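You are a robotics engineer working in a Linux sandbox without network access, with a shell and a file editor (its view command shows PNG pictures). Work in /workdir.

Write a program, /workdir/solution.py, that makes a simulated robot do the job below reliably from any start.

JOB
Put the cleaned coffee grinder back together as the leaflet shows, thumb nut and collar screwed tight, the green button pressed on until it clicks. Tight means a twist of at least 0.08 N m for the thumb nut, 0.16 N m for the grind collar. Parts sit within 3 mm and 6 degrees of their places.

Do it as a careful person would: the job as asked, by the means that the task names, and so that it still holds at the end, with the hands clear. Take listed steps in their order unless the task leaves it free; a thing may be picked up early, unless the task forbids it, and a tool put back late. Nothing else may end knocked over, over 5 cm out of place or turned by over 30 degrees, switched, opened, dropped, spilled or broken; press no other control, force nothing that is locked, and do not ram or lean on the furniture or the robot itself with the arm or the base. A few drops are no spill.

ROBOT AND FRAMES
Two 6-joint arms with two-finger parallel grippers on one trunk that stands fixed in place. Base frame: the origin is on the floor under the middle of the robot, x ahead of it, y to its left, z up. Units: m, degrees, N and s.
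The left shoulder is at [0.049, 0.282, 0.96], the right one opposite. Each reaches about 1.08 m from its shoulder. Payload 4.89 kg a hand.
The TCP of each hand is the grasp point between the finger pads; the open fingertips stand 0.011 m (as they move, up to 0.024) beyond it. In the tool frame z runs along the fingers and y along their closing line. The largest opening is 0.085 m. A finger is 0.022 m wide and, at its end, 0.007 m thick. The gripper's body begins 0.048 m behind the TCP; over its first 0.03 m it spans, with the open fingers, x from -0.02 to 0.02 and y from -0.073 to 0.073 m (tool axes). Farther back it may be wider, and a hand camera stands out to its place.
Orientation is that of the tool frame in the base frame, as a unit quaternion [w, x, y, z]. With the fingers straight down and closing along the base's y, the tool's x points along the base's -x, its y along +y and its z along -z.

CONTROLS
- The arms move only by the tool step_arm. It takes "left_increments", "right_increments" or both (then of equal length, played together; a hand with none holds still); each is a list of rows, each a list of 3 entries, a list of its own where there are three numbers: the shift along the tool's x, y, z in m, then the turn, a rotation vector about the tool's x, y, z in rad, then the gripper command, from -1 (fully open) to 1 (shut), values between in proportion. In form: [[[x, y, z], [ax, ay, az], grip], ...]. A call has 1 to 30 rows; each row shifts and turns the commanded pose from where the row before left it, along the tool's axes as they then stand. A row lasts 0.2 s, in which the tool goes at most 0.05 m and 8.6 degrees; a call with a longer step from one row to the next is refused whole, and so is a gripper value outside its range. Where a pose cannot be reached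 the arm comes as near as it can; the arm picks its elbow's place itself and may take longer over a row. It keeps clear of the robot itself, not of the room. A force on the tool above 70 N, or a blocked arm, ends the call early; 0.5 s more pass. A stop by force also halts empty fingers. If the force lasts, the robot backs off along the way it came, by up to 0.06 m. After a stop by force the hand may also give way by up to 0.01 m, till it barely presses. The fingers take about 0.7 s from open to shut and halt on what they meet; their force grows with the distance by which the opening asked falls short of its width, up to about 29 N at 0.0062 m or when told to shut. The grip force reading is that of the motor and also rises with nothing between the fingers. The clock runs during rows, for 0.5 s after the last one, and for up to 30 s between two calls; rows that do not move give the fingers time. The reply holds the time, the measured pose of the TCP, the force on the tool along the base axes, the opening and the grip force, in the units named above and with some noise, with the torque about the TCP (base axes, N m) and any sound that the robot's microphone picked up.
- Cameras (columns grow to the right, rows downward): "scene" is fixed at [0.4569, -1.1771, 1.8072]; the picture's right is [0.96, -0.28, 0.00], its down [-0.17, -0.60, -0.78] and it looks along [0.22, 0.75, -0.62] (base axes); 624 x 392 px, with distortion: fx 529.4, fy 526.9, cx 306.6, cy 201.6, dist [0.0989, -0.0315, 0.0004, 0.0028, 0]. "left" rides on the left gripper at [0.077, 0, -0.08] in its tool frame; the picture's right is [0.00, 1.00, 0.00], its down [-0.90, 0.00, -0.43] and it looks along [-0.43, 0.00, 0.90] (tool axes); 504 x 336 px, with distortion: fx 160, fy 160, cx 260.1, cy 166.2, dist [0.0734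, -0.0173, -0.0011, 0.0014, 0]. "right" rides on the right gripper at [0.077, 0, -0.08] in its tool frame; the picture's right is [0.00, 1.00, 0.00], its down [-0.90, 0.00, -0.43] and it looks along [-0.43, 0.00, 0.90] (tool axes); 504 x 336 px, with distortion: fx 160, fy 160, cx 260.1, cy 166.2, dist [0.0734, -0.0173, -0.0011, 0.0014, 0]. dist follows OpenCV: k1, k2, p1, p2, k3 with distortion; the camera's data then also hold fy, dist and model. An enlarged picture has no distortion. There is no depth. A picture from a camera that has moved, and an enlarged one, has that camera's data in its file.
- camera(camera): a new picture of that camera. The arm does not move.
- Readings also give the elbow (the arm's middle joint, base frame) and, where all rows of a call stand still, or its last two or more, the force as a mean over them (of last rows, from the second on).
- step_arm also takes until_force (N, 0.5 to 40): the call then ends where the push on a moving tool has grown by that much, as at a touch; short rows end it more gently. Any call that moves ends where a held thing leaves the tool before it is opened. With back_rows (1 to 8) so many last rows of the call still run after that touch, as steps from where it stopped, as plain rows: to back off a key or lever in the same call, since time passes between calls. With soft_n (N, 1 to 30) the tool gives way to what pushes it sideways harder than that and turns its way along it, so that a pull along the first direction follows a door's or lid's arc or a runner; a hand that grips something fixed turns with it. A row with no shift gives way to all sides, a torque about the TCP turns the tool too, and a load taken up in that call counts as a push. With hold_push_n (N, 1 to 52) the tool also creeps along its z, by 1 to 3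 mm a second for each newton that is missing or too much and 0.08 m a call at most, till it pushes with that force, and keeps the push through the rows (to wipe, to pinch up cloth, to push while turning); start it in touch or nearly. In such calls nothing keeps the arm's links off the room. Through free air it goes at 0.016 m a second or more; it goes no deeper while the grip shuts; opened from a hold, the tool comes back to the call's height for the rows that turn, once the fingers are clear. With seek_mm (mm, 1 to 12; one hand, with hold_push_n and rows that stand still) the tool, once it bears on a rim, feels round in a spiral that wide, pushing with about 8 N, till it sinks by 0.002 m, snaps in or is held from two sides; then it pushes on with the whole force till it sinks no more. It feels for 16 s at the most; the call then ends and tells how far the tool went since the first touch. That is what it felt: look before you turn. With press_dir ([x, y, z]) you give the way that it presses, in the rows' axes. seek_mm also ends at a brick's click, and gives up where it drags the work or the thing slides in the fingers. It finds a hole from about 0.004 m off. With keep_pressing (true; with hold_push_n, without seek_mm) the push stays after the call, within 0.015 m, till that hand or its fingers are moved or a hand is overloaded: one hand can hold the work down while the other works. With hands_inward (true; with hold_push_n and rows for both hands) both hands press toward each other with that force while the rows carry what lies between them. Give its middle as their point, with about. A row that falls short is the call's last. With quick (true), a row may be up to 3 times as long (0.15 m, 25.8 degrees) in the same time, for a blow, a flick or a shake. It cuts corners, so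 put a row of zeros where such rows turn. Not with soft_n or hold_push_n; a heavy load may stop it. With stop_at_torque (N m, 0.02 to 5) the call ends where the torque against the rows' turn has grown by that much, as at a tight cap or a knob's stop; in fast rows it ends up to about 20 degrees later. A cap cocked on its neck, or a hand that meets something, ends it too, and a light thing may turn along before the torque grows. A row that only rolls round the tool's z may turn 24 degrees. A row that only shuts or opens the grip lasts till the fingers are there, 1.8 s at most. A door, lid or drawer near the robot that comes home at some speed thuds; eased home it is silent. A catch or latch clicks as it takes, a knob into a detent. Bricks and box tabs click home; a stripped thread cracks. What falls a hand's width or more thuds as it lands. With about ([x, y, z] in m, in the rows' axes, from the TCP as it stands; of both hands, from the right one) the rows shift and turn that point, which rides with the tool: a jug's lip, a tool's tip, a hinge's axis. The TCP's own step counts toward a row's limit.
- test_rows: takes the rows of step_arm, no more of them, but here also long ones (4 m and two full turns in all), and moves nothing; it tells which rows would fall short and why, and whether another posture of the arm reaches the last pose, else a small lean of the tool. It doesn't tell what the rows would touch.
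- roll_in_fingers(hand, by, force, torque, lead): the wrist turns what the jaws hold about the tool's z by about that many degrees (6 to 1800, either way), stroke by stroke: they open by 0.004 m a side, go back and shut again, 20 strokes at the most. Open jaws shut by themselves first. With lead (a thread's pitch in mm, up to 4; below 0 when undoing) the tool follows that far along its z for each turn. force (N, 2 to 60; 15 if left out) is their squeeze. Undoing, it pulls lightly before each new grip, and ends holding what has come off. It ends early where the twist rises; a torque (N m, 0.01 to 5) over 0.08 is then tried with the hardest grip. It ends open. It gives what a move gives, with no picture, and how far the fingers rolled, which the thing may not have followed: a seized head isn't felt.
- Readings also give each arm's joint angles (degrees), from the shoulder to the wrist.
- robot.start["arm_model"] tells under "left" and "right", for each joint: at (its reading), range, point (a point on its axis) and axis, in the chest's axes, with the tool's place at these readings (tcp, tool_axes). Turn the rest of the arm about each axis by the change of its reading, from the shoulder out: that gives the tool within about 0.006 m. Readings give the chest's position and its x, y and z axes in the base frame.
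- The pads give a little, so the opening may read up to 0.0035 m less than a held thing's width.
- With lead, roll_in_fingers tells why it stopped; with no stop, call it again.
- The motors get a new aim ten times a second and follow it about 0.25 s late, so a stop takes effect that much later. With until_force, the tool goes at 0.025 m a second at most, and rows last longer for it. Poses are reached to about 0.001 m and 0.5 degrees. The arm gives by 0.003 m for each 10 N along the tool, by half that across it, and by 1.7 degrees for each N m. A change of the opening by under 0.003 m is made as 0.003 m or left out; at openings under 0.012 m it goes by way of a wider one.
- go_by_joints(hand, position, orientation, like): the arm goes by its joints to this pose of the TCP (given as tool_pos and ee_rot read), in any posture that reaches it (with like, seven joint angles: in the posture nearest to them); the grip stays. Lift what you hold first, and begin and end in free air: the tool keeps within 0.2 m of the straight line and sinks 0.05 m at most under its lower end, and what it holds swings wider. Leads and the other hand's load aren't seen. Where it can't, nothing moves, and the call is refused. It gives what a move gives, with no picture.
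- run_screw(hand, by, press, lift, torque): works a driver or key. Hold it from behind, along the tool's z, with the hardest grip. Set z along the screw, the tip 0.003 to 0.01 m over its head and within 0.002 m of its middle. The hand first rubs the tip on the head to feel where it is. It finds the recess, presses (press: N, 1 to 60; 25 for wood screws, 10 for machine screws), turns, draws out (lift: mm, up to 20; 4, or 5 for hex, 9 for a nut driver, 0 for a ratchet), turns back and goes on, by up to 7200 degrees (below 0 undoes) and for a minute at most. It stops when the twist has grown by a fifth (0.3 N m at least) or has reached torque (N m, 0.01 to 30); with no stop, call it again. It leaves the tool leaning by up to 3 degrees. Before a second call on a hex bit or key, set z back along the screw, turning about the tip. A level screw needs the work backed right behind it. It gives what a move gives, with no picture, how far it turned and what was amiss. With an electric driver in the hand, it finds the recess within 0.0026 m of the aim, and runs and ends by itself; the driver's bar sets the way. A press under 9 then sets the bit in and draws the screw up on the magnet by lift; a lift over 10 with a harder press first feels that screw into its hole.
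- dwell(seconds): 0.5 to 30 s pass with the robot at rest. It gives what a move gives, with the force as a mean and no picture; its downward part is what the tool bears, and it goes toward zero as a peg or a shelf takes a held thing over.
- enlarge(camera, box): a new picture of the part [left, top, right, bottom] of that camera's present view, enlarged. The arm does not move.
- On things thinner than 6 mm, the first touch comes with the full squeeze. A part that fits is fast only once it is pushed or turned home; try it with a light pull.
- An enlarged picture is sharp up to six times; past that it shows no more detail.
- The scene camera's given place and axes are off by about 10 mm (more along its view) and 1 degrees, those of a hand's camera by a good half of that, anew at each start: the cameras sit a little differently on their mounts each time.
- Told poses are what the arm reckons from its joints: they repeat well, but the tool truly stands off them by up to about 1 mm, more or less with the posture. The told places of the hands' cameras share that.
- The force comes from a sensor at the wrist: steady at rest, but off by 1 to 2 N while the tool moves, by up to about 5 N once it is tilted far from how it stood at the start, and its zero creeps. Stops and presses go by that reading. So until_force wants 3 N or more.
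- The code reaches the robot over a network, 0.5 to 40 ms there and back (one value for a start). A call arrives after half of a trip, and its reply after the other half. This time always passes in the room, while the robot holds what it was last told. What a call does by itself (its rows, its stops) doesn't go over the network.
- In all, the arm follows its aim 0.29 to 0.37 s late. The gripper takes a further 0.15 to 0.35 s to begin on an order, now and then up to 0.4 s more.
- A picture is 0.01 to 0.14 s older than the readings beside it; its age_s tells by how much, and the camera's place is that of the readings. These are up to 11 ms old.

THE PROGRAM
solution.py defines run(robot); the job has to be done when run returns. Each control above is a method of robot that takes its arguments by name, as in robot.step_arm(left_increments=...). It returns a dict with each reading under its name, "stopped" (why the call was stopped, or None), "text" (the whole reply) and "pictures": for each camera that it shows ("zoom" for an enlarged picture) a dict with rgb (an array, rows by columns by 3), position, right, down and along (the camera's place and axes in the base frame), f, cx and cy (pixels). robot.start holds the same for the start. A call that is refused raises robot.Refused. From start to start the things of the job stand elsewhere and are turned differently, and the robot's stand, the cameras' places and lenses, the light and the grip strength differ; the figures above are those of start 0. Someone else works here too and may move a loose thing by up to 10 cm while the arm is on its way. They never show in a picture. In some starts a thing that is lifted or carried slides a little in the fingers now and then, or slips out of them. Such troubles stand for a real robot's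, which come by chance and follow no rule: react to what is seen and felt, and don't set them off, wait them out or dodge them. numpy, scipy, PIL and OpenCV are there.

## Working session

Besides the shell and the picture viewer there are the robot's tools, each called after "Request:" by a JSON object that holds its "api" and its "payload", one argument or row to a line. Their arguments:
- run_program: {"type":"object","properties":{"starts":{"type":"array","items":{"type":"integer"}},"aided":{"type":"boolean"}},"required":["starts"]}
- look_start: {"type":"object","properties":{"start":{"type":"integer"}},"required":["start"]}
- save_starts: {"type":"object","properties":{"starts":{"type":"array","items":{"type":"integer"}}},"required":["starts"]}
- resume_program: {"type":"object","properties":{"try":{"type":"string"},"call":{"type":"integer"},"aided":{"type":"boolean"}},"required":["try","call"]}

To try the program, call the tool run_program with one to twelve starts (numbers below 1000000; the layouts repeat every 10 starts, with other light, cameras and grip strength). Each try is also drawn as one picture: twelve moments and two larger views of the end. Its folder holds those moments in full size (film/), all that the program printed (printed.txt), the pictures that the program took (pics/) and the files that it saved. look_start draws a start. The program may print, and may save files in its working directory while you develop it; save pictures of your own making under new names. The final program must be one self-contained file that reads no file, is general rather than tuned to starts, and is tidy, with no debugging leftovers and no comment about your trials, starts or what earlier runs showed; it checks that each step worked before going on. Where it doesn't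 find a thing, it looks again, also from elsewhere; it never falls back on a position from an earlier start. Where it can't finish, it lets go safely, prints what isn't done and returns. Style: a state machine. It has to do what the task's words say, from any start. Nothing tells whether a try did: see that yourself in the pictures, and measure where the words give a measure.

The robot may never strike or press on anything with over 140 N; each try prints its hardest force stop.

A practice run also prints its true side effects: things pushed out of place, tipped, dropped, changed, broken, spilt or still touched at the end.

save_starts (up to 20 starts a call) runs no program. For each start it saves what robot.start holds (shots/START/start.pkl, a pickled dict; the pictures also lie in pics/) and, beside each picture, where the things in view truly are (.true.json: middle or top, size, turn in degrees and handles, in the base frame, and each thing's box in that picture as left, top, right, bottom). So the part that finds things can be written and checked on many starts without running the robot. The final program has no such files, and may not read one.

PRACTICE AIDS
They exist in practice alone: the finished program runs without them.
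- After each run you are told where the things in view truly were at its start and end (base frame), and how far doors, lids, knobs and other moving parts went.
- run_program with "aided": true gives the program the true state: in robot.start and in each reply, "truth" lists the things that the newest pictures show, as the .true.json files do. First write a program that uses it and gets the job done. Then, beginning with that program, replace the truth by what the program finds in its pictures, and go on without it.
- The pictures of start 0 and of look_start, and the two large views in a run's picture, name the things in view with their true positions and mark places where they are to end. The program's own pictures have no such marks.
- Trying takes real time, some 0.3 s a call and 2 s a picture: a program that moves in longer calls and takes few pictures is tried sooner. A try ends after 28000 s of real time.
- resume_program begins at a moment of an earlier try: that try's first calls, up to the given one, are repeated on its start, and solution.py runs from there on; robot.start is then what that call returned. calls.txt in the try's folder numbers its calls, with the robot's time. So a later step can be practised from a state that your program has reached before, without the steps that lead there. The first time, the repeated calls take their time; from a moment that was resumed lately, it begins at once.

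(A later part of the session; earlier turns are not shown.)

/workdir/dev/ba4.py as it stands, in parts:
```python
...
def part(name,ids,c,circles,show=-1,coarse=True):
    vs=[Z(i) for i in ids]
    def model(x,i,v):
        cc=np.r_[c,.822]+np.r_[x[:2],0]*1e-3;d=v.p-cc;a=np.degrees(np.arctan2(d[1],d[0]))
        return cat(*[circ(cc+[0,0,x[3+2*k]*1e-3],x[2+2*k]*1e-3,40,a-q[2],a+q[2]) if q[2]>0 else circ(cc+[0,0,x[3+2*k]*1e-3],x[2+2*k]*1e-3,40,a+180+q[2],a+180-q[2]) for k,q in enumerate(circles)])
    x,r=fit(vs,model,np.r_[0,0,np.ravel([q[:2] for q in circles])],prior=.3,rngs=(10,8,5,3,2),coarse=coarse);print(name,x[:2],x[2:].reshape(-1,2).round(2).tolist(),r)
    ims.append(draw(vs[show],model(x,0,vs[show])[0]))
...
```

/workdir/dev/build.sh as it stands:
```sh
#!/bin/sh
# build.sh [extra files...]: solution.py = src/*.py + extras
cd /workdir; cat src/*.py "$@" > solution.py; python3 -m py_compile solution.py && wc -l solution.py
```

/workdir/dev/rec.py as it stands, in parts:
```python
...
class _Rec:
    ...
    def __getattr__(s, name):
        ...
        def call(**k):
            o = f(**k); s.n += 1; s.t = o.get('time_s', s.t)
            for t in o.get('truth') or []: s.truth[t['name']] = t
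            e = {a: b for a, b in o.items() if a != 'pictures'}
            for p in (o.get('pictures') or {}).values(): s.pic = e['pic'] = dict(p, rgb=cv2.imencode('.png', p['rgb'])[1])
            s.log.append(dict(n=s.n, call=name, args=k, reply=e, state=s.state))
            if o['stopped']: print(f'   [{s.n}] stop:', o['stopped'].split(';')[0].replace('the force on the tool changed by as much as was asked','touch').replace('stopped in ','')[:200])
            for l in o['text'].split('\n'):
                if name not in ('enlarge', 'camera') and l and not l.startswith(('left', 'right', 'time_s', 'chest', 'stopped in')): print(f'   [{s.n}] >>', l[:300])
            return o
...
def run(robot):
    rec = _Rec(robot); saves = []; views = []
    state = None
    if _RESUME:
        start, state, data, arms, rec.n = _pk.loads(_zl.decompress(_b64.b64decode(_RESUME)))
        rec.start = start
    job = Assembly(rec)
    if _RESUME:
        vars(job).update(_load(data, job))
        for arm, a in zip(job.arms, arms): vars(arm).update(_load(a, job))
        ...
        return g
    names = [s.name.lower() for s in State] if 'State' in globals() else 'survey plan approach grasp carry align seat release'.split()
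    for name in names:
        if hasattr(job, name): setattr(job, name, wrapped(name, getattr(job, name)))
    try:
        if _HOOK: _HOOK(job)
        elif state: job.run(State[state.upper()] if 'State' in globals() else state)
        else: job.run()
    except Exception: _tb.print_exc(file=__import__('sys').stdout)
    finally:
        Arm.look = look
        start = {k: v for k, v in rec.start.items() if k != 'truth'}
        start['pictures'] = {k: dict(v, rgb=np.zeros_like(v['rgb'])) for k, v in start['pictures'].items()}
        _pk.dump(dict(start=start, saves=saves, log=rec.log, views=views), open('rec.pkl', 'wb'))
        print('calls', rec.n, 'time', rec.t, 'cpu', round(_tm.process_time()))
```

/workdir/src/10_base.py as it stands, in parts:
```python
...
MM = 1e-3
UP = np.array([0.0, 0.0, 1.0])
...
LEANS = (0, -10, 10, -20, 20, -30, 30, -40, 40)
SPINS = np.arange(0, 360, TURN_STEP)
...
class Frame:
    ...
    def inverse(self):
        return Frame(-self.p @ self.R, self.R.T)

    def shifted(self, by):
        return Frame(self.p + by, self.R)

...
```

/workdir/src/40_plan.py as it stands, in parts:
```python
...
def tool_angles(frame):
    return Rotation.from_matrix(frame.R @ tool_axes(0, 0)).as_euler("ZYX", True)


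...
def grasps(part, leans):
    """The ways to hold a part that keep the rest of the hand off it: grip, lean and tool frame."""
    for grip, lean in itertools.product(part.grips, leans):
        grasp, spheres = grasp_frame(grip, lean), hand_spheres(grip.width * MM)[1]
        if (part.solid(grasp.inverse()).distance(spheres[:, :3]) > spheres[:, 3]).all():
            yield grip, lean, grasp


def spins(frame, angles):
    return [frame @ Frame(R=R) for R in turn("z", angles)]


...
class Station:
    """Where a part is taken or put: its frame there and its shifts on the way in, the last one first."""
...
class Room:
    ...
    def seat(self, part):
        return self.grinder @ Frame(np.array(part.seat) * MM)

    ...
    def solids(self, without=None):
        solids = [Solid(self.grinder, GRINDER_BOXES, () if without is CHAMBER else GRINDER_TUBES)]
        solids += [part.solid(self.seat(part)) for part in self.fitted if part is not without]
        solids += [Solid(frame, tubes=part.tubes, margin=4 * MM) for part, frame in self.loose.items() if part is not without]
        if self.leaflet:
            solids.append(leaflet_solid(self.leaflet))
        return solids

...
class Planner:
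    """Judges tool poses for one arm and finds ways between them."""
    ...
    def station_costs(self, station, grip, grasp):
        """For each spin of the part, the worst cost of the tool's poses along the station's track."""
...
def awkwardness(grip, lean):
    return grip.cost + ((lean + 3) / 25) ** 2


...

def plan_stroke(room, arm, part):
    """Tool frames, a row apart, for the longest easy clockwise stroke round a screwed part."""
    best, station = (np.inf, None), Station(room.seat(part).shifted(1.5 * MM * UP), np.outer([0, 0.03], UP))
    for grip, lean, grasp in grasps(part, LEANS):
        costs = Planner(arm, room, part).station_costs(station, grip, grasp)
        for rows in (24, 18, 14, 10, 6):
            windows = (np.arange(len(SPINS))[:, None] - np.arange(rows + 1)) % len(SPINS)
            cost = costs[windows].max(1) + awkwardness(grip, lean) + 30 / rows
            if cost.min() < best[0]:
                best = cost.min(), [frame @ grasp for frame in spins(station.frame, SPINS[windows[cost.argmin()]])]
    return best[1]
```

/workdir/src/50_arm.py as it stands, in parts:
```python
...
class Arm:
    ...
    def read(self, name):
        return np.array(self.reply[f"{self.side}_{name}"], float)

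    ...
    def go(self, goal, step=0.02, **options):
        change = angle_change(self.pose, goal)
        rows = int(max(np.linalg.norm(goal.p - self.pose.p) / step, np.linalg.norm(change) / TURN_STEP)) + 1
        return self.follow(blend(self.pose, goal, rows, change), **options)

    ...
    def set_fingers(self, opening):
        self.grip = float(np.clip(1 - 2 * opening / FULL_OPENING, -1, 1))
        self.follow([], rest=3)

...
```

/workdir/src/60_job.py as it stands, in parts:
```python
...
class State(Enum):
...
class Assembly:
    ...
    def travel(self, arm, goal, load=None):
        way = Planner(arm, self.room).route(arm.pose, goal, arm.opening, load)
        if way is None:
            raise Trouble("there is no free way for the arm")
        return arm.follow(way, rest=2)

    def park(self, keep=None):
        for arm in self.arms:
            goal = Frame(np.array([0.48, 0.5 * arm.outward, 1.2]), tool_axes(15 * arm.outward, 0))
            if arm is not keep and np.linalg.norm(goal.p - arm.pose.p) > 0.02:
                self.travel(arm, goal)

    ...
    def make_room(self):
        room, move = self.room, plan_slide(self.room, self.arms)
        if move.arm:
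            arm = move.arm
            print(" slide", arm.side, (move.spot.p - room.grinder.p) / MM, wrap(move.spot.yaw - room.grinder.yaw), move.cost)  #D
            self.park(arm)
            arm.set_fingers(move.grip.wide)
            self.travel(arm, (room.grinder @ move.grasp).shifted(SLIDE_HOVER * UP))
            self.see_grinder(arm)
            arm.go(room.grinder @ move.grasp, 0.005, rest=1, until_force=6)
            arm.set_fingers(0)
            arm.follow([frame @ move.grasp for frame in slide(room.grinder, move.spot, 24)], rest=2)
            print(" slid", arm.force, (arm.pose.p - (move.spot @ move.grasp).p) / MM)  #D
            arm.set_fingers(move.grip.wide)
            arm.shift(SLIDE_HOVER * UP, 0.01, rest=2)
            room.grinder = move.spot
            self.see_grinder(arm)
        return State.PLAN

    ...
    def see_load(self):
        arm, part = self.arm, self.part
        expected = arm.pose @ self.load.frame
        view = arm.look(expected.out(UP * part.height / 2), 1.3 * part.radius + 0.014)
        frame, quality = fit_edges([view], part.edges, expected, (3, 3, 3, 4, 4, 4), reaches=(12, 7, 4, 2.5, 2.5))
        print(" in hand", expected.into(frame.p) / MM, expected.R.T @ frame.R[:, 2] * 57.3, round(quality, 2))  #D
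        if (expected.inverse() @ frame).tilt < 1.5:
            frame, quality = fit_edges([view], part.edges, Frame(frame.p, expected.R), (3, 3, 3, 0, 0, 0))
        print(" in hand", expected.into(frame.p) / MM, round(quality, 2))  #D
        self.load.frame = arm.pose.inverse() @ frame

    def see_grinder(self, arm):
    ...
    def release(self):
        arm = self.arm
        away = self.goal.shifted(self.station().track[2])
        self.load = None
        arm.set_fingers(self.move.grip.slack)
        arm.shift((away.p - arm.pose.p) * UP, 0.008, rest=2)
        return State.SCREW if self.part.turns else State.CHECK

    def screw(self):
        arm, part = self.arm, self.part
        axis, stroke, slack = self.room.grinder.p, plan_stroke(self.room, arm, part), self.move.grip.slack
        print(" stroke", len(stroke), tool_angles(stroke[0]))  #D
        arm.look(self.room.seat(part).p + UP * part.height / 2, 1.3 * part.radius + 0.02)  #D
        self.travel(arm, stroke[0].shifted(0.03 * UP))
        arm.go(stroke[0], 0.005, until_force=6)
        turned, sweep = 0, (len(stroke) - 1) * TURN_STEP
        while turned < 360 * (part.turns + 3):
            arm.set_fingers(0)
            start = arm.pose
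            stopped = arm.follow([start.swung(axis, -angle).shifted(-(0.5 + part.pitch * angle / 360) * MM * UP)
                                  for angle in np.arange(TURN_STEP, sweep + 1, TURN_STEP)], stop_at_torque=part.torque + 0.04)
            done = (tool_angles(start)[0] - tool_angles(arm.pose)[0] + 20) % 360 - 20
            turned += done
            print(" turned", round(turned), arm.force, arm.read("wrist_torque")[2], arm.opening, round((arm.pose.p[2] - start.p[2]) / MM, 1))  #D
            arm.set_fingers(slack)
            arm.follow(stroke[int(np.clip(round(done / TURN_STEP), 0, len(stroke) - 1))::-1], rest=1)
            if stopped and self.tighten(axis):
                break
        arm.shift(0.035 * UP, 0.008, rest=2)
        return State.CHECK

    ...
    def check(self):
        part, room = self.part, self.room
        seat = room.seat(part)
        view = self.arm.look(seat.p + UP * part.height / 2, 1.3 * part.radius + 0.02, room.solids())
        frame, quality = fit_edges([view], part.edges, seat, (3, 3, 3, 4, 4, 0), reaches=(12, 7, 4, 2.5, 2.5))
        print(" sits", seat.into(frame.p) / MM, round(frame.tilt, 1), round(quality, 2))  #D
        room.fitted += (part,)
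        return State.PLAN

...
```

```bash
cd /workdir; python3 - <<'E'
s=open('/workdir/src/40_plan.py').read()
a=s.index("def plan_stroke")
s=s[:a]+'''def plan_stroke(room, arms, part):
    """An arm, rather the first, and its tool frames, a row apart, for a long clockwise stroke round a screwed part."""
    best, station = (np.inf, None, None), Station(room.seat(part).shifted(1.5 * MM * UP), np.outer([0, 0.035], UP))
    for (grip, lean, grasp), arm in itertools.product(grasps(part, LEANS), arms):
        costs = Planner(arm, room, part).station_costs(station, grip, grasp)
        for rows in (24, 18, 14, 10, 6):
            windows = (np.arange(len(SPINS))[:, None] - np.arange(rows + 1)) % len(SPINS)
            cost = costs[windows].max(1) + awkwardness(grip, lean) + 30 / rows + 0.5 * arms.index(arm)
            if cost.min() < best[0]:
                best = cost.min(), arm, [frame @ grasp for frame in spins(station.frame, SPINS[windows[cost.argmin()]])]
    return best[1:]
'''
open('/workdir/src/40_plan.py','w').write(s)
s=open('/workdir/src/60_job.py').read()
a=s.index("        arm, part = self.arm, self.part\n        axis, stroke");b=s.index("        turned, sweep")
s=s[:a]+'''        part, room, slack = self.part, self.room, self.move.grip.slack
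        arm, stroke = plan_stroke(room, sorted(self.arms, key=lambda arm: arm is not self.arm), part)
        self.move.arm, before = arm, room.grinder
        print(" stroke", arm.side, len(stroke), tool_angles(stroke[0]))  #D
        self.park(arm)
        arm.set_fingers(slack)
        self.travel(arm, stroke[0].shifted(0.035 * UP))
        self.see_grinder(arm)
        axis, stroke = room.grinder.p, [room.grinder @ before.inverse() @ frame for frame in stroke]
        arm.go(stroke[0], 0.005, until_force=6)
'''+s[b:]
s=s.replace('''        self.load = None
        arm.set_fingers(self.move.grip.slack)''','''        self.load = None
        self.room.fitted += (self.part,)
        arm.set_fingers(self.move.grip.slack)''').replace('''        room.fitted += (part,)
        return State.PLAN''','''        return State.PLAN''').replace("1.3 * part.radius + 0.02, room.solids())\n        frame, quality","1.3 * part.radius + 0.02, room.solids(part))\n        frame, quality")
open('/workdir/src/60_job.py','w').write(s)
s=open('/workdir/dev/rec.py').read()
s=s.replace("    rec = _Rec(robot); saves","    global print\n    import builtins, functools; logf = open('log.txt', 'w'); print = functools.partial(builtins.print, file=logf, flush=True)\n    rec = _Rec(robot); saves")
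s=s.replace("    except Exception: _tb.print_exc(file=__import__('sys').stdout)","    except Exception as e: _tb.print_exc(file=logf); builtins.print('EXC', rec.state, repr(e))")
s=s.replace("        print('calls', rec.n,","        builtins.print('last', rec.state, 'calls', rec.n,")
open('/workdir/dev/rec.py','w').write(s)
E
dev/build.sh dev/rec.py
```

```text
1549 solution.py
```

Request:
{"api": "run_program", "payload": {
  "starts": [3,9,2],
  "aided": true
}}

```text
start 3: the program ran to its end; ended at 1091 s after 439 calls; force stops 0; side effects: grinder guard is still touched; picture: runs/012_start3/film.png
truly, at the start (base frame, m): grinder body middle [0.736, -0.103, 0.917], turned -98.0 degrees; paddle wheel middle [0.943, -0.124, 0.828], turned -55.0 degrees; cone burr middle [0.801, 0.029, 0.831], turned -63.0 degrees; ring burr middle [0.92, 0.197, 0.835], turned 102.0 degrees; gasket middle [0.771, 0.264, 0.827], turned -87.0 degrees; bean hopper middle [0.674, -0.278, 0.864], turned -85.0 degrees; finger guard middle [0.936, 0.083, 0.849], turned 27.0 degrees; hopper lid middle [0.62, -0.617, 0.836], turned 76.0 degrees; grounds cup middle [0.905, 0.333, 0.857], turned -126.0 degrees; thumb nut middle [0.626, -0.383, 0.829], turned 29.0 degrees; grind collar middle [0.652, 0.098, 0.847], turned -73.0 degrees; start button middle [0.728, 0.167, 0.829], turned 28.0 degrees
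truly, at the end (base frame, m): grinder body middle [0.734, -0.099, 0.917], turned -100.0 degrees; paddle wheel middle [0.773, -0.106, 0.978], turned -61.0 degrees; cone burr middle [0.773, -0.106, 0.993], turned -67.0 degrees; ring burr middle [0.774, -0.105, 0.993], turned 80.0 degrees; gasket middle [0.774, -0.105, 1.006], turned -87.0 degrees; bean hopper middle [0.775, -0.105, 1.054], turned -72.0 degrees; finger guard middle [0.767, -0.109, 1.135], turned 36.0 degrees; hopper lid middle [0.62, -0.617, 0.836], turned 76.0 degrees; grounds cup middle [0.689, -0.093, 0.871], turned -106.0 degrees; thumb nut middle [0.774, -0.106, 1.009], turned 26.0 degrees; grind collar middle [0.774, -0.106, 0.997], turned -75.0 degrees; start button middle [0.646, -0.136, 0.844], turned 28.0 degrees
truly, parts that move: top workshop drawer slides from 0 (shut) to 306 (open) mm: 0 at the start, 0 to 0 on the way, 0 at the end; top plan drawer slides from 0 (shut) to 306 (open) mm: 0 at the start, 0 to 0 on the way, 0 at the end; third workshop drawer slides from 0 (shut) to 306 (open) mm: 0 at the start, 0 to 0 on the way, 0 at the end; third plan drawer slides from 0 (shut) to 306 (open) mm: 0 at the start, 0 to 0 on the way, 0 at the end; top guest drawer slides from 0 (shut) to 306 (open) mm: 0 at the start, 0 to 0 on the way, 0 at the end; third guest drawer slides from 0 (shut) to 306 (open) mm: 0 at the start, 0 to 0 on the way, 0 at the end
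last give_up:finger guard calls 439 time 1090.9 cpu 33

start 9: the program ran to its end; ended at 97 s after 54 calls; force stops 1, the hardest at 70 N; side effects: grinder body is still touched; grinder key is still touched; picture: runs/012_start9/film.png
truly, at the start (base frame, m): grinder body middle [0.864, 0.03, 0.917], turned 59.0 degrees; paddle wheel middle [0.645, 0.296, 0.828], turned -55.0 degrees; cone burr middle [0.717, 0.486, 0.831], turned -46.0 degrees; ring burr middle [0.726, 0.236, 0.835], turned 75.0 degrees; gasket middle [0.851, 0.297, 0.827], turned 149.0 degrees; bean hopper middle [0.703, -0.193, 0.864], turned 165.0 degrees; finger guard middle [0.802, 0.373, 0.849], turned 90.0 degrees; hopper lid middle [0.698, -0.476, 0.836], turned -121.0 degrees; grounds cup middle [0.867, 0.196, 0.857], turned 35.0 degrees; thumb nut middle [0.683, -0.318, 0.829], turned -105.0 degrees; grind collar middle [0.956, 0.346, 0.847], turned 174.0 degrees; start button middle [0.661, 0.105, 0.829], turned 74.0 degrees
truly, at the end (base frame, m): grinder body middle [0.82, 0.071, 0.917], turned 54.0 degrees; paddle wheel middle [0.645, 0.296, 0.828], turned -55.0 degrees; cone burr middle [0.717, 0.486, 0.831], turned -46.0 degrees; ring burr middle [0.726, 0.236, 0.835], turned 75.0 degrees; gasket middle [0.851, 0.297, 0.827], turned 149.0 degrees; bean hopper middle [0.703, -0.193, 0.864], turned 165.0 degrees; finger guard middle [0.802, 0.373, 0.849], turned 90.0 degrees; hopper lid middle [0.698, -0.476, 0.836], turned -121.0 degrees; grounds cup middle [0.867, 0.196, 0.857], turned 35.0 degrees; thumb nut middle [0.683, -0.318, 0.829], turned -105.0 degrees; grind collar middle [0.956, 0.346, 0.847], turned 174.0 degrees; start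 button middle [0.902, 0.041, 0.844], turned 73.0 degrees; top plan drawer middle [0.719, 0.045, 0.693], slid to 0.0 (shut 0.0, open 0.306); leaflet middle [0.913, -0.313, 0.955], turned -90.0 degrees; third plan drawer middle [0.719, 0.045, 0.513], slid to 0.0 (shut 0.0, open 0.306)
truly, parts that move: top plan drawer slides from 0 (shut) to 306 (open) mm: 0 at the start, 0 to 0 on the way, 0 at the end; third plan drawer slides from 0 (shut) to 306 (open) mm: 0 at the start, 0 to 0 on the way, 0 at the end; top workshop drawer slides from 0 (shut) to 306 (open) mm: 0 at the start, 0 to 0 on the way, 0 at the end
EXC press:green button Trouble('it does not click')
last press:green button calls 54 time 97.1 cpu 29

start 2: the program ran to its end; ended at 78 s after 45 calls; force stops 0; side effects: grinder body is still touched; grinder key is still touched; picture: runs/012_start2/film.png
truly, at the start (base frame, m): grinder body middle [0.82, -0.048, 0.917], turned -95.0 degrees; paddle wheel middle [0.73, 0.1, 0.828], turned 35.0 degrees; cone burr middle [0.805, 0.068, 0.831], turned -111.0 degrees; ring burr middle [0.876, 0.087, 0.835], turned -9.0 degrees; gasket middle [0.994, 0.011, 0.827], turned -77.0 degrees; bean hopper middle [0.711, -0.205, 0.864], turned -74.0 degrees; finger guard middle [0.746, 0.324, 0.849], turned -161.0 degrees; hopper lid middle [0.642, -0.528, 0.836], turned 164.0 degrees; grounds cup middle [1.001, 0.223, 0.857], turned -166.0 degrees; thumb nut middle [0.753, -0.358, 0.829], turned 104.0 degrees; grind collar middle [0.825, 0.235, 0.847], turned 112.0 degrees; start button middle [0.901, 0.177, 0.829], turned 84.0 degrees
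truly, at the end (base frame, m): grinder body middle [0.82, -0.048, 0.917], turned -95.0 degrees; paddle wheel middle [0.73, 0.1, 0.828], turned 35.0 degrees; cone burr middle [0.805, 0.068, 0.831], turned -111.0 degrees; ring burr middle [0.876, 0.087, 0.835], turned -9.0 degrees; gasket middle [0.994, 0.011, 0.827], turned -77.0 degrees; bean hopper middle [0.711, -0.205, 0.864], turned -74.0 degrees; finger guard middle [0.746, 0.324, 0.849], turned -161.0 degrees; hopper lid middle [0.642, -0.528, 0.836], turned 164.0 degrees; grounds cup middle [1.001, 0.223, 0.857], turned -166.0 degrees; thumb nut middle [0.753, -0.358, 0.829], turned 104.0 degrees; grind collar middle [0.825, 0.235, 0.847], turned 112.0 degrees; start button middle [0.735, -0.093, 0.845], turned 86.0 degrees; top plan drawer middle [0.759, -0.015, 0.693], slid to 0.0 (shut 0.0, open 0.306); leaflet middle [0.888, -0.402, 0.955], turned -100.0 degrees; third plan drawer middle [0.759, -0.015, 0.513], slid to 0.0 (shut 0.0, open 0.306); top guest drawer middle [0.689, -0.429, 0.693], slid to 0.0 (shut 0.0, open 0.306)
truly, parts that move: top workshop drawer slides from 0 (shut) to 306 (open) mm: 0 at the start, 0 to 0 on the way, 0 at the end; top plan drawer slides from 0 (shut) to 306 (open) mm: 0 at the start, 0 to 0 on the way, 0 at the end; third workshop drawer slides from 0 (shut) to 306 (open) mm: 0 at the start, 0 to 0 on the way, 0 at the end; third plan drawer slides from 0 (shut) to 306 (open) mm: 0 at the start, 0 to 0 on the way, 0 at the end; top guest drawer slides from 0 (shut) to 306 (open) mm: 0 at the start, 0 to 0 on the way, 0 at the end
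EXC press:green button Trouble('it does not click')
last press:green button calls 45 time 78.2 cpu 26
```

```bash
cd /workdir; cat runs/012_start9/log.txt | grep -v '^  File\|^    '; cat runs/012_start2/log.txt | grep -v '^  File\|^    '; sed -i "s/'stopped in'))/'stopped in', 'stops so far'))/" dev/rec.py
```

```text
[0] survey calibrated True
calibrated True
grinder [0.83 0.05 0.82] -31.283737202464856 0.8159268929503917
missing []
[18] make_room  slide right [-44.36  55.14   0.  ] -22.0 9.195334432455187
 grinder [ 0.3  -0.52 -0.65] 0.24 0.86
   [26] stop: row 26 (right hand): the held thing left the tool
 slid [14.31 -1.32 16.02] [ 9.48 -1.3  12.83]
 grinder [ 1.07 -3.94  0.53] 1.62 0.14
[30] plan ==== green button right [-105.   30.    0.] 1.85 None
[30] approach  seen [-0.22 -1.33 -0.22] 0.94 0.0
[33] grasp  width 0.022 [ 1.3   0.79 -0.04] [ 0.01 -0.06 -0.91]
[37] carry [38] align  in hand [ 0.15  0.36 -0.68] [-0.74 -1.59 57.27] 0.86
 in hand [ 0.15  0.36 -0.68] 0.86
 grinder [ 5.16 -6.77  0.03] 3.0 0.16
[41] seat  over [-0.72 -0.51 11.4 ]
   [45] stop: row 8 (right hand): touch
 down [-0.48 -0.69 -0.8 ] [1.4 0.8 0.1]
[45] press  press [-0.7  -0.01 -0.78] [ 0.54 -0.52  2.88]
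 press [-0.68 -0.03 -0.86] [0.06 0.2  5.93]
 press [-0.47  0.35 -0.87] [ 0.02 -2.41  8.83]
 press [-0.52  0.41 -0.95] [-1.07 -2.92 11.89]
 press [-0.52  0.82 -1.26] [-2.33 -4.31 15.09]
 press [-0.55  1.02 -1.35] [-3.9  -5.18 18.44]
 press [-0.49  1.1  -1.45] [-4.96 -5.56 21.8 ]
 press [-1.01  1.3  -2.64] [-5.18 -5.48 23.77]
   [54] stop: row 3 (right hand): the force on the tool passed its limit at 70 N (the readings are from after the stop)
   [54] >> stops so far: 1, the hardest at 70 N
 press [ 0.04  3.06 -2.77] [1.9 0.9 2.3]
Traceback (most recent call last):
<run_path>.Trouble: it does not click
[0] survey calibrated True
calibrated True
grinder [ 0.86 -0.05  0.82] 175.17076669362945 0.6860321384425216
missing []
[18] make_room [18] plan ==== green button left [-112.5   10.     0. ] 0.1 None
[18] approach  seen [1.21 0.06 0.3 ] 0.82 0.0
[22] grasp  width 0.022 [-0.53 -0.54  0.26] [ 0.56 -0.13  0.29]
[26] carry [27] align  in hand [ 0.43 -0.17  0.31] [ 0.69 -0.25 57.3 ] 0.93
 in hand [ 0.48 -0.22  0.29] 0.9
 grinder [ 3.35 -0.42 -0.49] -0.08 0.88
[30] seat  over [-0.11  0.5  11.58]
   [34] stop: row 5 (left hand): touch
 down [-0.01  0.5   8.88] [-0.2  0.9  0. ]
   [35] stop: row 5 (left hand): it sank and bears again, or is held from two sides
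   [35] >> the left tool went since the first touch: [-0.0021, 0.0005, -0.0063]
 sought [2.35 0.   2.38] [-1.64  1.75  4.87]
   [36] stop: row 3 (left hand): touch
 down [2.35 0.   2.38] [-0.3  0.5  1.6]
[36] press  press [2.27 0.01 2.38] [-0.65  0.71  4.49]
 press [2.17 0.   2.28] [-1.85  1.78  9.88]
 press [2.13 0.04 2.28] [-2.69  2.39 13.52]
 press [ 2.13 -0.03  2.18] [-3.66  3.3  18.78]
 press [2.13 0.04 2.08] [-6.08  2.91 22.47]
 press [ 2.14 -0.06  0.58] [-6.59  3.01 23.37]
 press [ 1.82  0.12 -1.82] [-6.28  2.87 23.33]
 press [ 1.83  0.02 -1.82] [-6.95  3.57 27.54]
 press [ 1.83  0.02 -1.92] [-7.38  3.96 32.55]
Traceback (most recent call last):
<run_path>.Trouble: it does not click
```

```bash
cd /workdir; cut -c1-130 runs/012_start3/log.txt | grep -v 'touch$\|in hand.*] 0...$' | head -150
```

```text
[0] survey calibrated True
calibrated True
grinder [ 0.77 -0.11  0.82] 172.500823076312 0.8296019900497512
missing []
[18] make_room [18] plan ==== green button left [-112.5   10.     0. ] 0.08 None
[18] approach  seen [1.04 0.56 0.16] 0.97 0.0
[22] grasp  width 0.0216 [-0.01 -0.31  0.48] [0.23 0.41 0.62]
 in hand [ 0.16 -0.08  0.13] 1.0
 grinder [-0.03  0.33 -0.76] -0.03 0.94
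[30] seat  over [-0.24 -0.48 10.85]
 down [-0.65 -0.43  2.35] [-0.3  0.1  0.5]
[34] press  press [-0.86 -0.24  2.26] [-0.37 -0.02  3.96]
 press [-0.7  -0.17  2.16] [ 0.46 -0.59  9.52]
 press [-1.12 -0.03  2.16] [-1.5   1.76 13.36]
 press [-1.19 -0.12  2.06] [-0.29  0.54 16.86]
   [39] >> heard: snap
 press [-0.96 -0.51  0.96] [-0.99  2.41 21.49]
[40] release [42] check  sits [-0.82 -0.22  1.14] 0.2 0.83
    truth xy [121.58  51.86] z [14. 29.] tilt 0 yaw 128 body [0.736, -0.103] -98.0
[43] plan ==== grounds cup left [-157.5   20.     0. ] 0.63 None
[43] approach  seen [-94.12  12.56  -0.52] 0.87 0.0
[47] plan ==== grounds cup left [165.  20.   0.] 0.64 None
[47] approach  seen [ 0.49 -0.25  0.84] 0.8 0.0
[51] grasp  width 0.0553 [-0.01 -0.45  0.67] [-0.7  -0.33  0.78]
 grinder [ 1.08 -0.57 -0.23] -0.13 0.95
[60] slide_in  low [29.83  0.47  2.14]
 in [-1.78  0.94  0.84]
 down [0.65 1.46 0.64]
[66] release [68] check  sits [-1.47 -0.04  2.08] 1.8 0.78
    truth xy [85.26  1.31] z [14. 84.] tilt 0 yaw -5 body [0.736, -0.103] -98.0
[69] plan ==== paddle wheel right [-135.   20.    0.] 0.69 None
[69] approach  seen [ 0.04 -0.56  0.35] 0.96 0.0
[74] grasp  width 0.0408 [-0.18  0.09  0.65] [0.33 0.06 0.29]
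 grinder [-0.71  0.05  0.62] -0.13 0.96
[82] seat  over [ 0.74  0.2  43.33]
 down [ 0.04  0.21 15.93] [-0.1  0.5  0.5]
[86] release [88] check  sits [0.23 0.04 1.57] 0.3 0.81
    truth xy [ 0.68 -0.48] z [150. 162.] tilt 0 yaw 39 body [0.736, -0.103] -98.0
[89] plan ==== cone burr right [-60.  10.  -0.] 0.08 None
[89] approach  seen [1.17 0.6  0.32] 0.92 0.0
[92] grasp  width 0.0268 [ 0.01 -0.28  0.18] [-0.35  0.99 -0.39]
 grinder [ 0.04 -0.23 -0.03] -0.01 0.86
[100] seat  over [-0.32  0.2  30.2 ]
 down [ 0.48 -0.5   5.4 ] [-0.1 -0.1 -0.3]
[104] release [106] check  sits [ 0.56 -0.69  0.63] 0.7 0.94
    truth xy [ 0.68 -0.48] z [162. 180.] tilt 0 yaw 33 body [0.736, -0.103] -98.0
[107] plan ==== thumb nut right [22.5  0.   0. ] 0.01 None
[107] approach  seen [0.46 0.06 0.27] 0.96 0.0
[110] grasp  width 0.0185 [1.02 0.15 0.17] [ 0.44 -0.77 -0.36]
 grinder [0.01 0.18 0.59] 0.28 0.9
[118] seat  over [ 0.12 -0.63 13.43]
 down [0.19 0.24 6.23] [ 0.9  0.1 -0.1]
[122] release [124] screw  stroke right 25 [172.49   0.     0.  ]
 grinder [ 0.08  0.2  -0.3 ] -0.19 0.89
 turned 180 [-0.7 -2.4  0.5] 0.03 0.0179 -0.5
 turned 360 [ 3.4 -1.9 -0.2] 0.02 0.0179 -0.5
 turned 541 [ 0.1  0.1 -0.2] 0.0 0.0179 -0.6
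 turned 721 [ 0.9  0.5 -0.2] 0.0 0.0179 -0.7
 turned 901 [ 0.4 -0.2 -0.7] 0.02 0.0179 -0.7
 turned 1081 [ 3.8 -1.5 -0.1] 0.01 0.0179 -0.5
 turned 1261 [5.6 2.  0.5] 0.02 0.0179 -0.6
 turned 1441 [ 0.6 -1.5 -0.3] 0.0 0.0179 -0.6
 turned 1621 [ 0.2 -0.2 -0.3] 0.01 0.0179 -0.5
 turned 1801 [ 0.7  0.3 -0.8] -0.01 0.0179 -0.5
 turned 1981 [ 3.4  0.4 -0.1] 0.02 0.0179 -0.3
   [175] stop: row 24 (right hand): the torque grew by the amount asked
 turned 2155 [ 0.1 -0.1 -0.1] -0.16 0.0179 -0.4
  twist 0.142 171.3 [ 0.27  0.95 -0.21]
  twist 0.132 169.8 [ 0.12  0.73 -0.36]
  twist 0.122 168.1 [ 0.35  0.47 -0.39]
  twist 0.292 167.0 [ 0.49  0.41 -0.26]
  twist 0.302 165.5 [ 0.03 -0.05 -0.35]
[200] check  sits [-0.26 -0.06  0.69] 0.3 0.97
    truth xy [ 0.68 -0.48] z [180. 194.] tilt 0 yaw 126 body [0.736, -0.103] -98.0
[201] plan ==== ring burr left [120.  20.   0.] 0.48 None
[201] approach  seen [0.95 0.55 0.09] 0.95 12.0
[205] plan ==== ring burr left [131.96  20.     0.  ] 0.5 None
[205] approach  seen [ 0.   -0.07 -0.11] 0.96 0.4
[208] grasp  width 0.0424 [ 0.52 -0.26  1.15] [ 0.03  0.12 -0.01]
 grinder [-0.36  0.21 -0.8 ] 0.03 0.69
[216] seat  over [ 0.46 -0.74 39.22]
 down [ 0.56 -0.45  0.82] [ 1.3 -1.3  2.4]
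[220] release [222] check  sits [ 0.56 -0.18  0.88] 0.2 0.8
    truth xy [ 0.68 -0.48] z [158. 184.] tilt 0 yaw -180 body [0.736, -0.103] -98.0
[223] plan ==== gasket left [105.  20.   0.] 0.46 None
[223] approach  seen [ 0.93  0.97 -0.18] 0.95 0.0
[226] grasp  width 0.048 [ 0.54 -0.3   1.22] [-0.55 -0.2  -0.1 ]
 in hand [-0.69  0.17 -5.77] 0.8
 grinder [ 0.1   0.03 -1.14] -0.26 0.64
[234] seat  over [-0.78  0.29 17.81]
 down [-0.52  1.07  4.01] [0.2 0.  5.1]
   [239] stop: row 5 (left hand): it sank and bears again, or is held from two sides
   [239] >> the left tool went since the first touch: [-0.0005, -0.0007, -0.0051]
 sought [-0.06  1.46 -1.1 ] [ 1.01 -0.58  6.76]
 down [0.04 1.82 1.8 ] [0.5 0.  1.1]
[240] release [242] check  sits [0.16 0.06 2.13] 0.1 0.93
    truth xy [ 0.68 -0.48] z [179. 190.] tilt 0 yaw 11 body [0.736, -0.103] -98.0
[243] plan ==== grind collar right [0. 0. 0.] 0.02 None
[243] approach  seen [ 0.98  1.04 -0.18] 0.96 0.0
[247] grasp  width 0.0595 [ 0.41 -0.17  0.26] [-0.11 -0.31  0.55]
 grinder [ 0.5  -0.49  1.52] 0.24 0.8
[255] seat  over [ 0.31 -0.17 47.06]
 down [ 0.03 -0.31  4.46] [0.3 0.3 0.1]
[258] release [260] screw  stroke right 25 [172.3   0.    0. ]
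 grinder [-0.56  0.88 -0.8 ] 0.01 0.89
 turned 180 [ 2.2 -4.6  1. ] 0.03 0.0601 -0.8
 turned 360 [  2.9 -10.5   0.2] 0.03 0.0601 -0.8
 turned 539 [ 3.4 -8.2  2.3] 0.05 0.0601 -1.2
 turned 719 [ -0.1 -10.1   2.7] 0.04 0.0595 -1.0
   [283] stop: row 20 (right hand): the torque grew by the amount asked
 turned 853 [-3.7  0.   0.5] -0.24 0.0592 -1.3
  twist 0.206 171.2 [3.99 6.04 2.04]
  twist 0.225 169.6 [4.04 5.91 1.99]
  twist 0.255 168.1 [3.76 5.69 1.68]
  twist 0.251 166.6 [1.04 3.14 2.05]
  twist 0.281 165.2 [0.92 3.75 1.68]
  twist 0.261 163.7 [1.06 3.85 1.92]
  twist 0.26 162.2 [1.13 3.17 2.27]
  twist 0.281 160.7 [0.79 3.37 1.99]
  twist 1.071 160.5 [0.89 2.99 2.1 ]
[313] check  sits [ 2.15 -2.    0.91] 0.6 0.76
    truth xy [-0.61 -0.05] z [150. 200.] tilt 0 yaw 24 body [0.734, -0.099] -100.0
[314] plan ==== bean hopper right [37.5  0.   0. ] 0.01 None
[314] approach  seen [ 0.51 -0.02 -0.38] 0.93 0.0
[317] grasp  width 0.0036 [0.33 0.33 0.58] [0.63 0.34 0.13]
[321] carry [322] align  in hand [-0.31  0.2   0.05] [ 0.1  -0.07 57.3 ] 0.8
 in hand [-0.12  0.11 -0.04] 0.8
 grinder [0.53 2.01 0.51] -1.6 0.61
[325] seat  over [ 0.17  0.34 12.91]
 down [1.06 0.37 0.44] [0.6 0.6 0.1]
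[327] release [329] check  sits [1.33 0.47 0.37] 0.1 0.91
    truth xy [-0.61 -0.05] z [190. 275.] tilt 0 yaw 13 body [0.734, -0.099] -100.0
[330] plan ==== finger guard left [135.  20.   0.] 2.93 None
[330] approach  seen [ 1.58  0.16 -0.14] 0.65 0.0
[334] grasp  width 0.014 [ 0.2  -0.56  1.15] [-0.07  0.32  0.73]
 grinder [-9.83 -3.2  -0.13] 1.23 0.35
[342] seat  over [ 0.01 -0.31 83.39]
 down [ 1.18 -0.02  8.79] [ 0.4 -0.5  0.7]
   [347] >> the left tool went since the first touch: [-0.0009, -0.0019, -0.0004]
 sought [0.59 2.19 2.47] [-0.28 -0.76  6.01]
 down [0.13 1.73 2.53] [-0.1  0.1  2.8]
   [349] >> the left tool went since the first touch: [-0.0035, 0.0001, -0.0005]
 sought [2.97 1.98 2.09] [ 0.16 -0.11  5.81]
 down [3.34 1.87 2.07] [ 1.9 -0.1  2.4]
   [351] >> the left tool went since the first touch: [-0.0003, 0.0006, -0.0002]
 sought [3.82 1.2  1.84] [ 1.06 -0.25  5.95]
 grinder [ 4. -6.  0.] 0.0 0.0
[355] seat  over [ 0.15  0.1  82.34]
 down [-0.61  1.09  9.27] [ 0.  -0.3  1.4]
   [360] stop: row 5 (left hand): it sank and bears again, or is held from two sides
```

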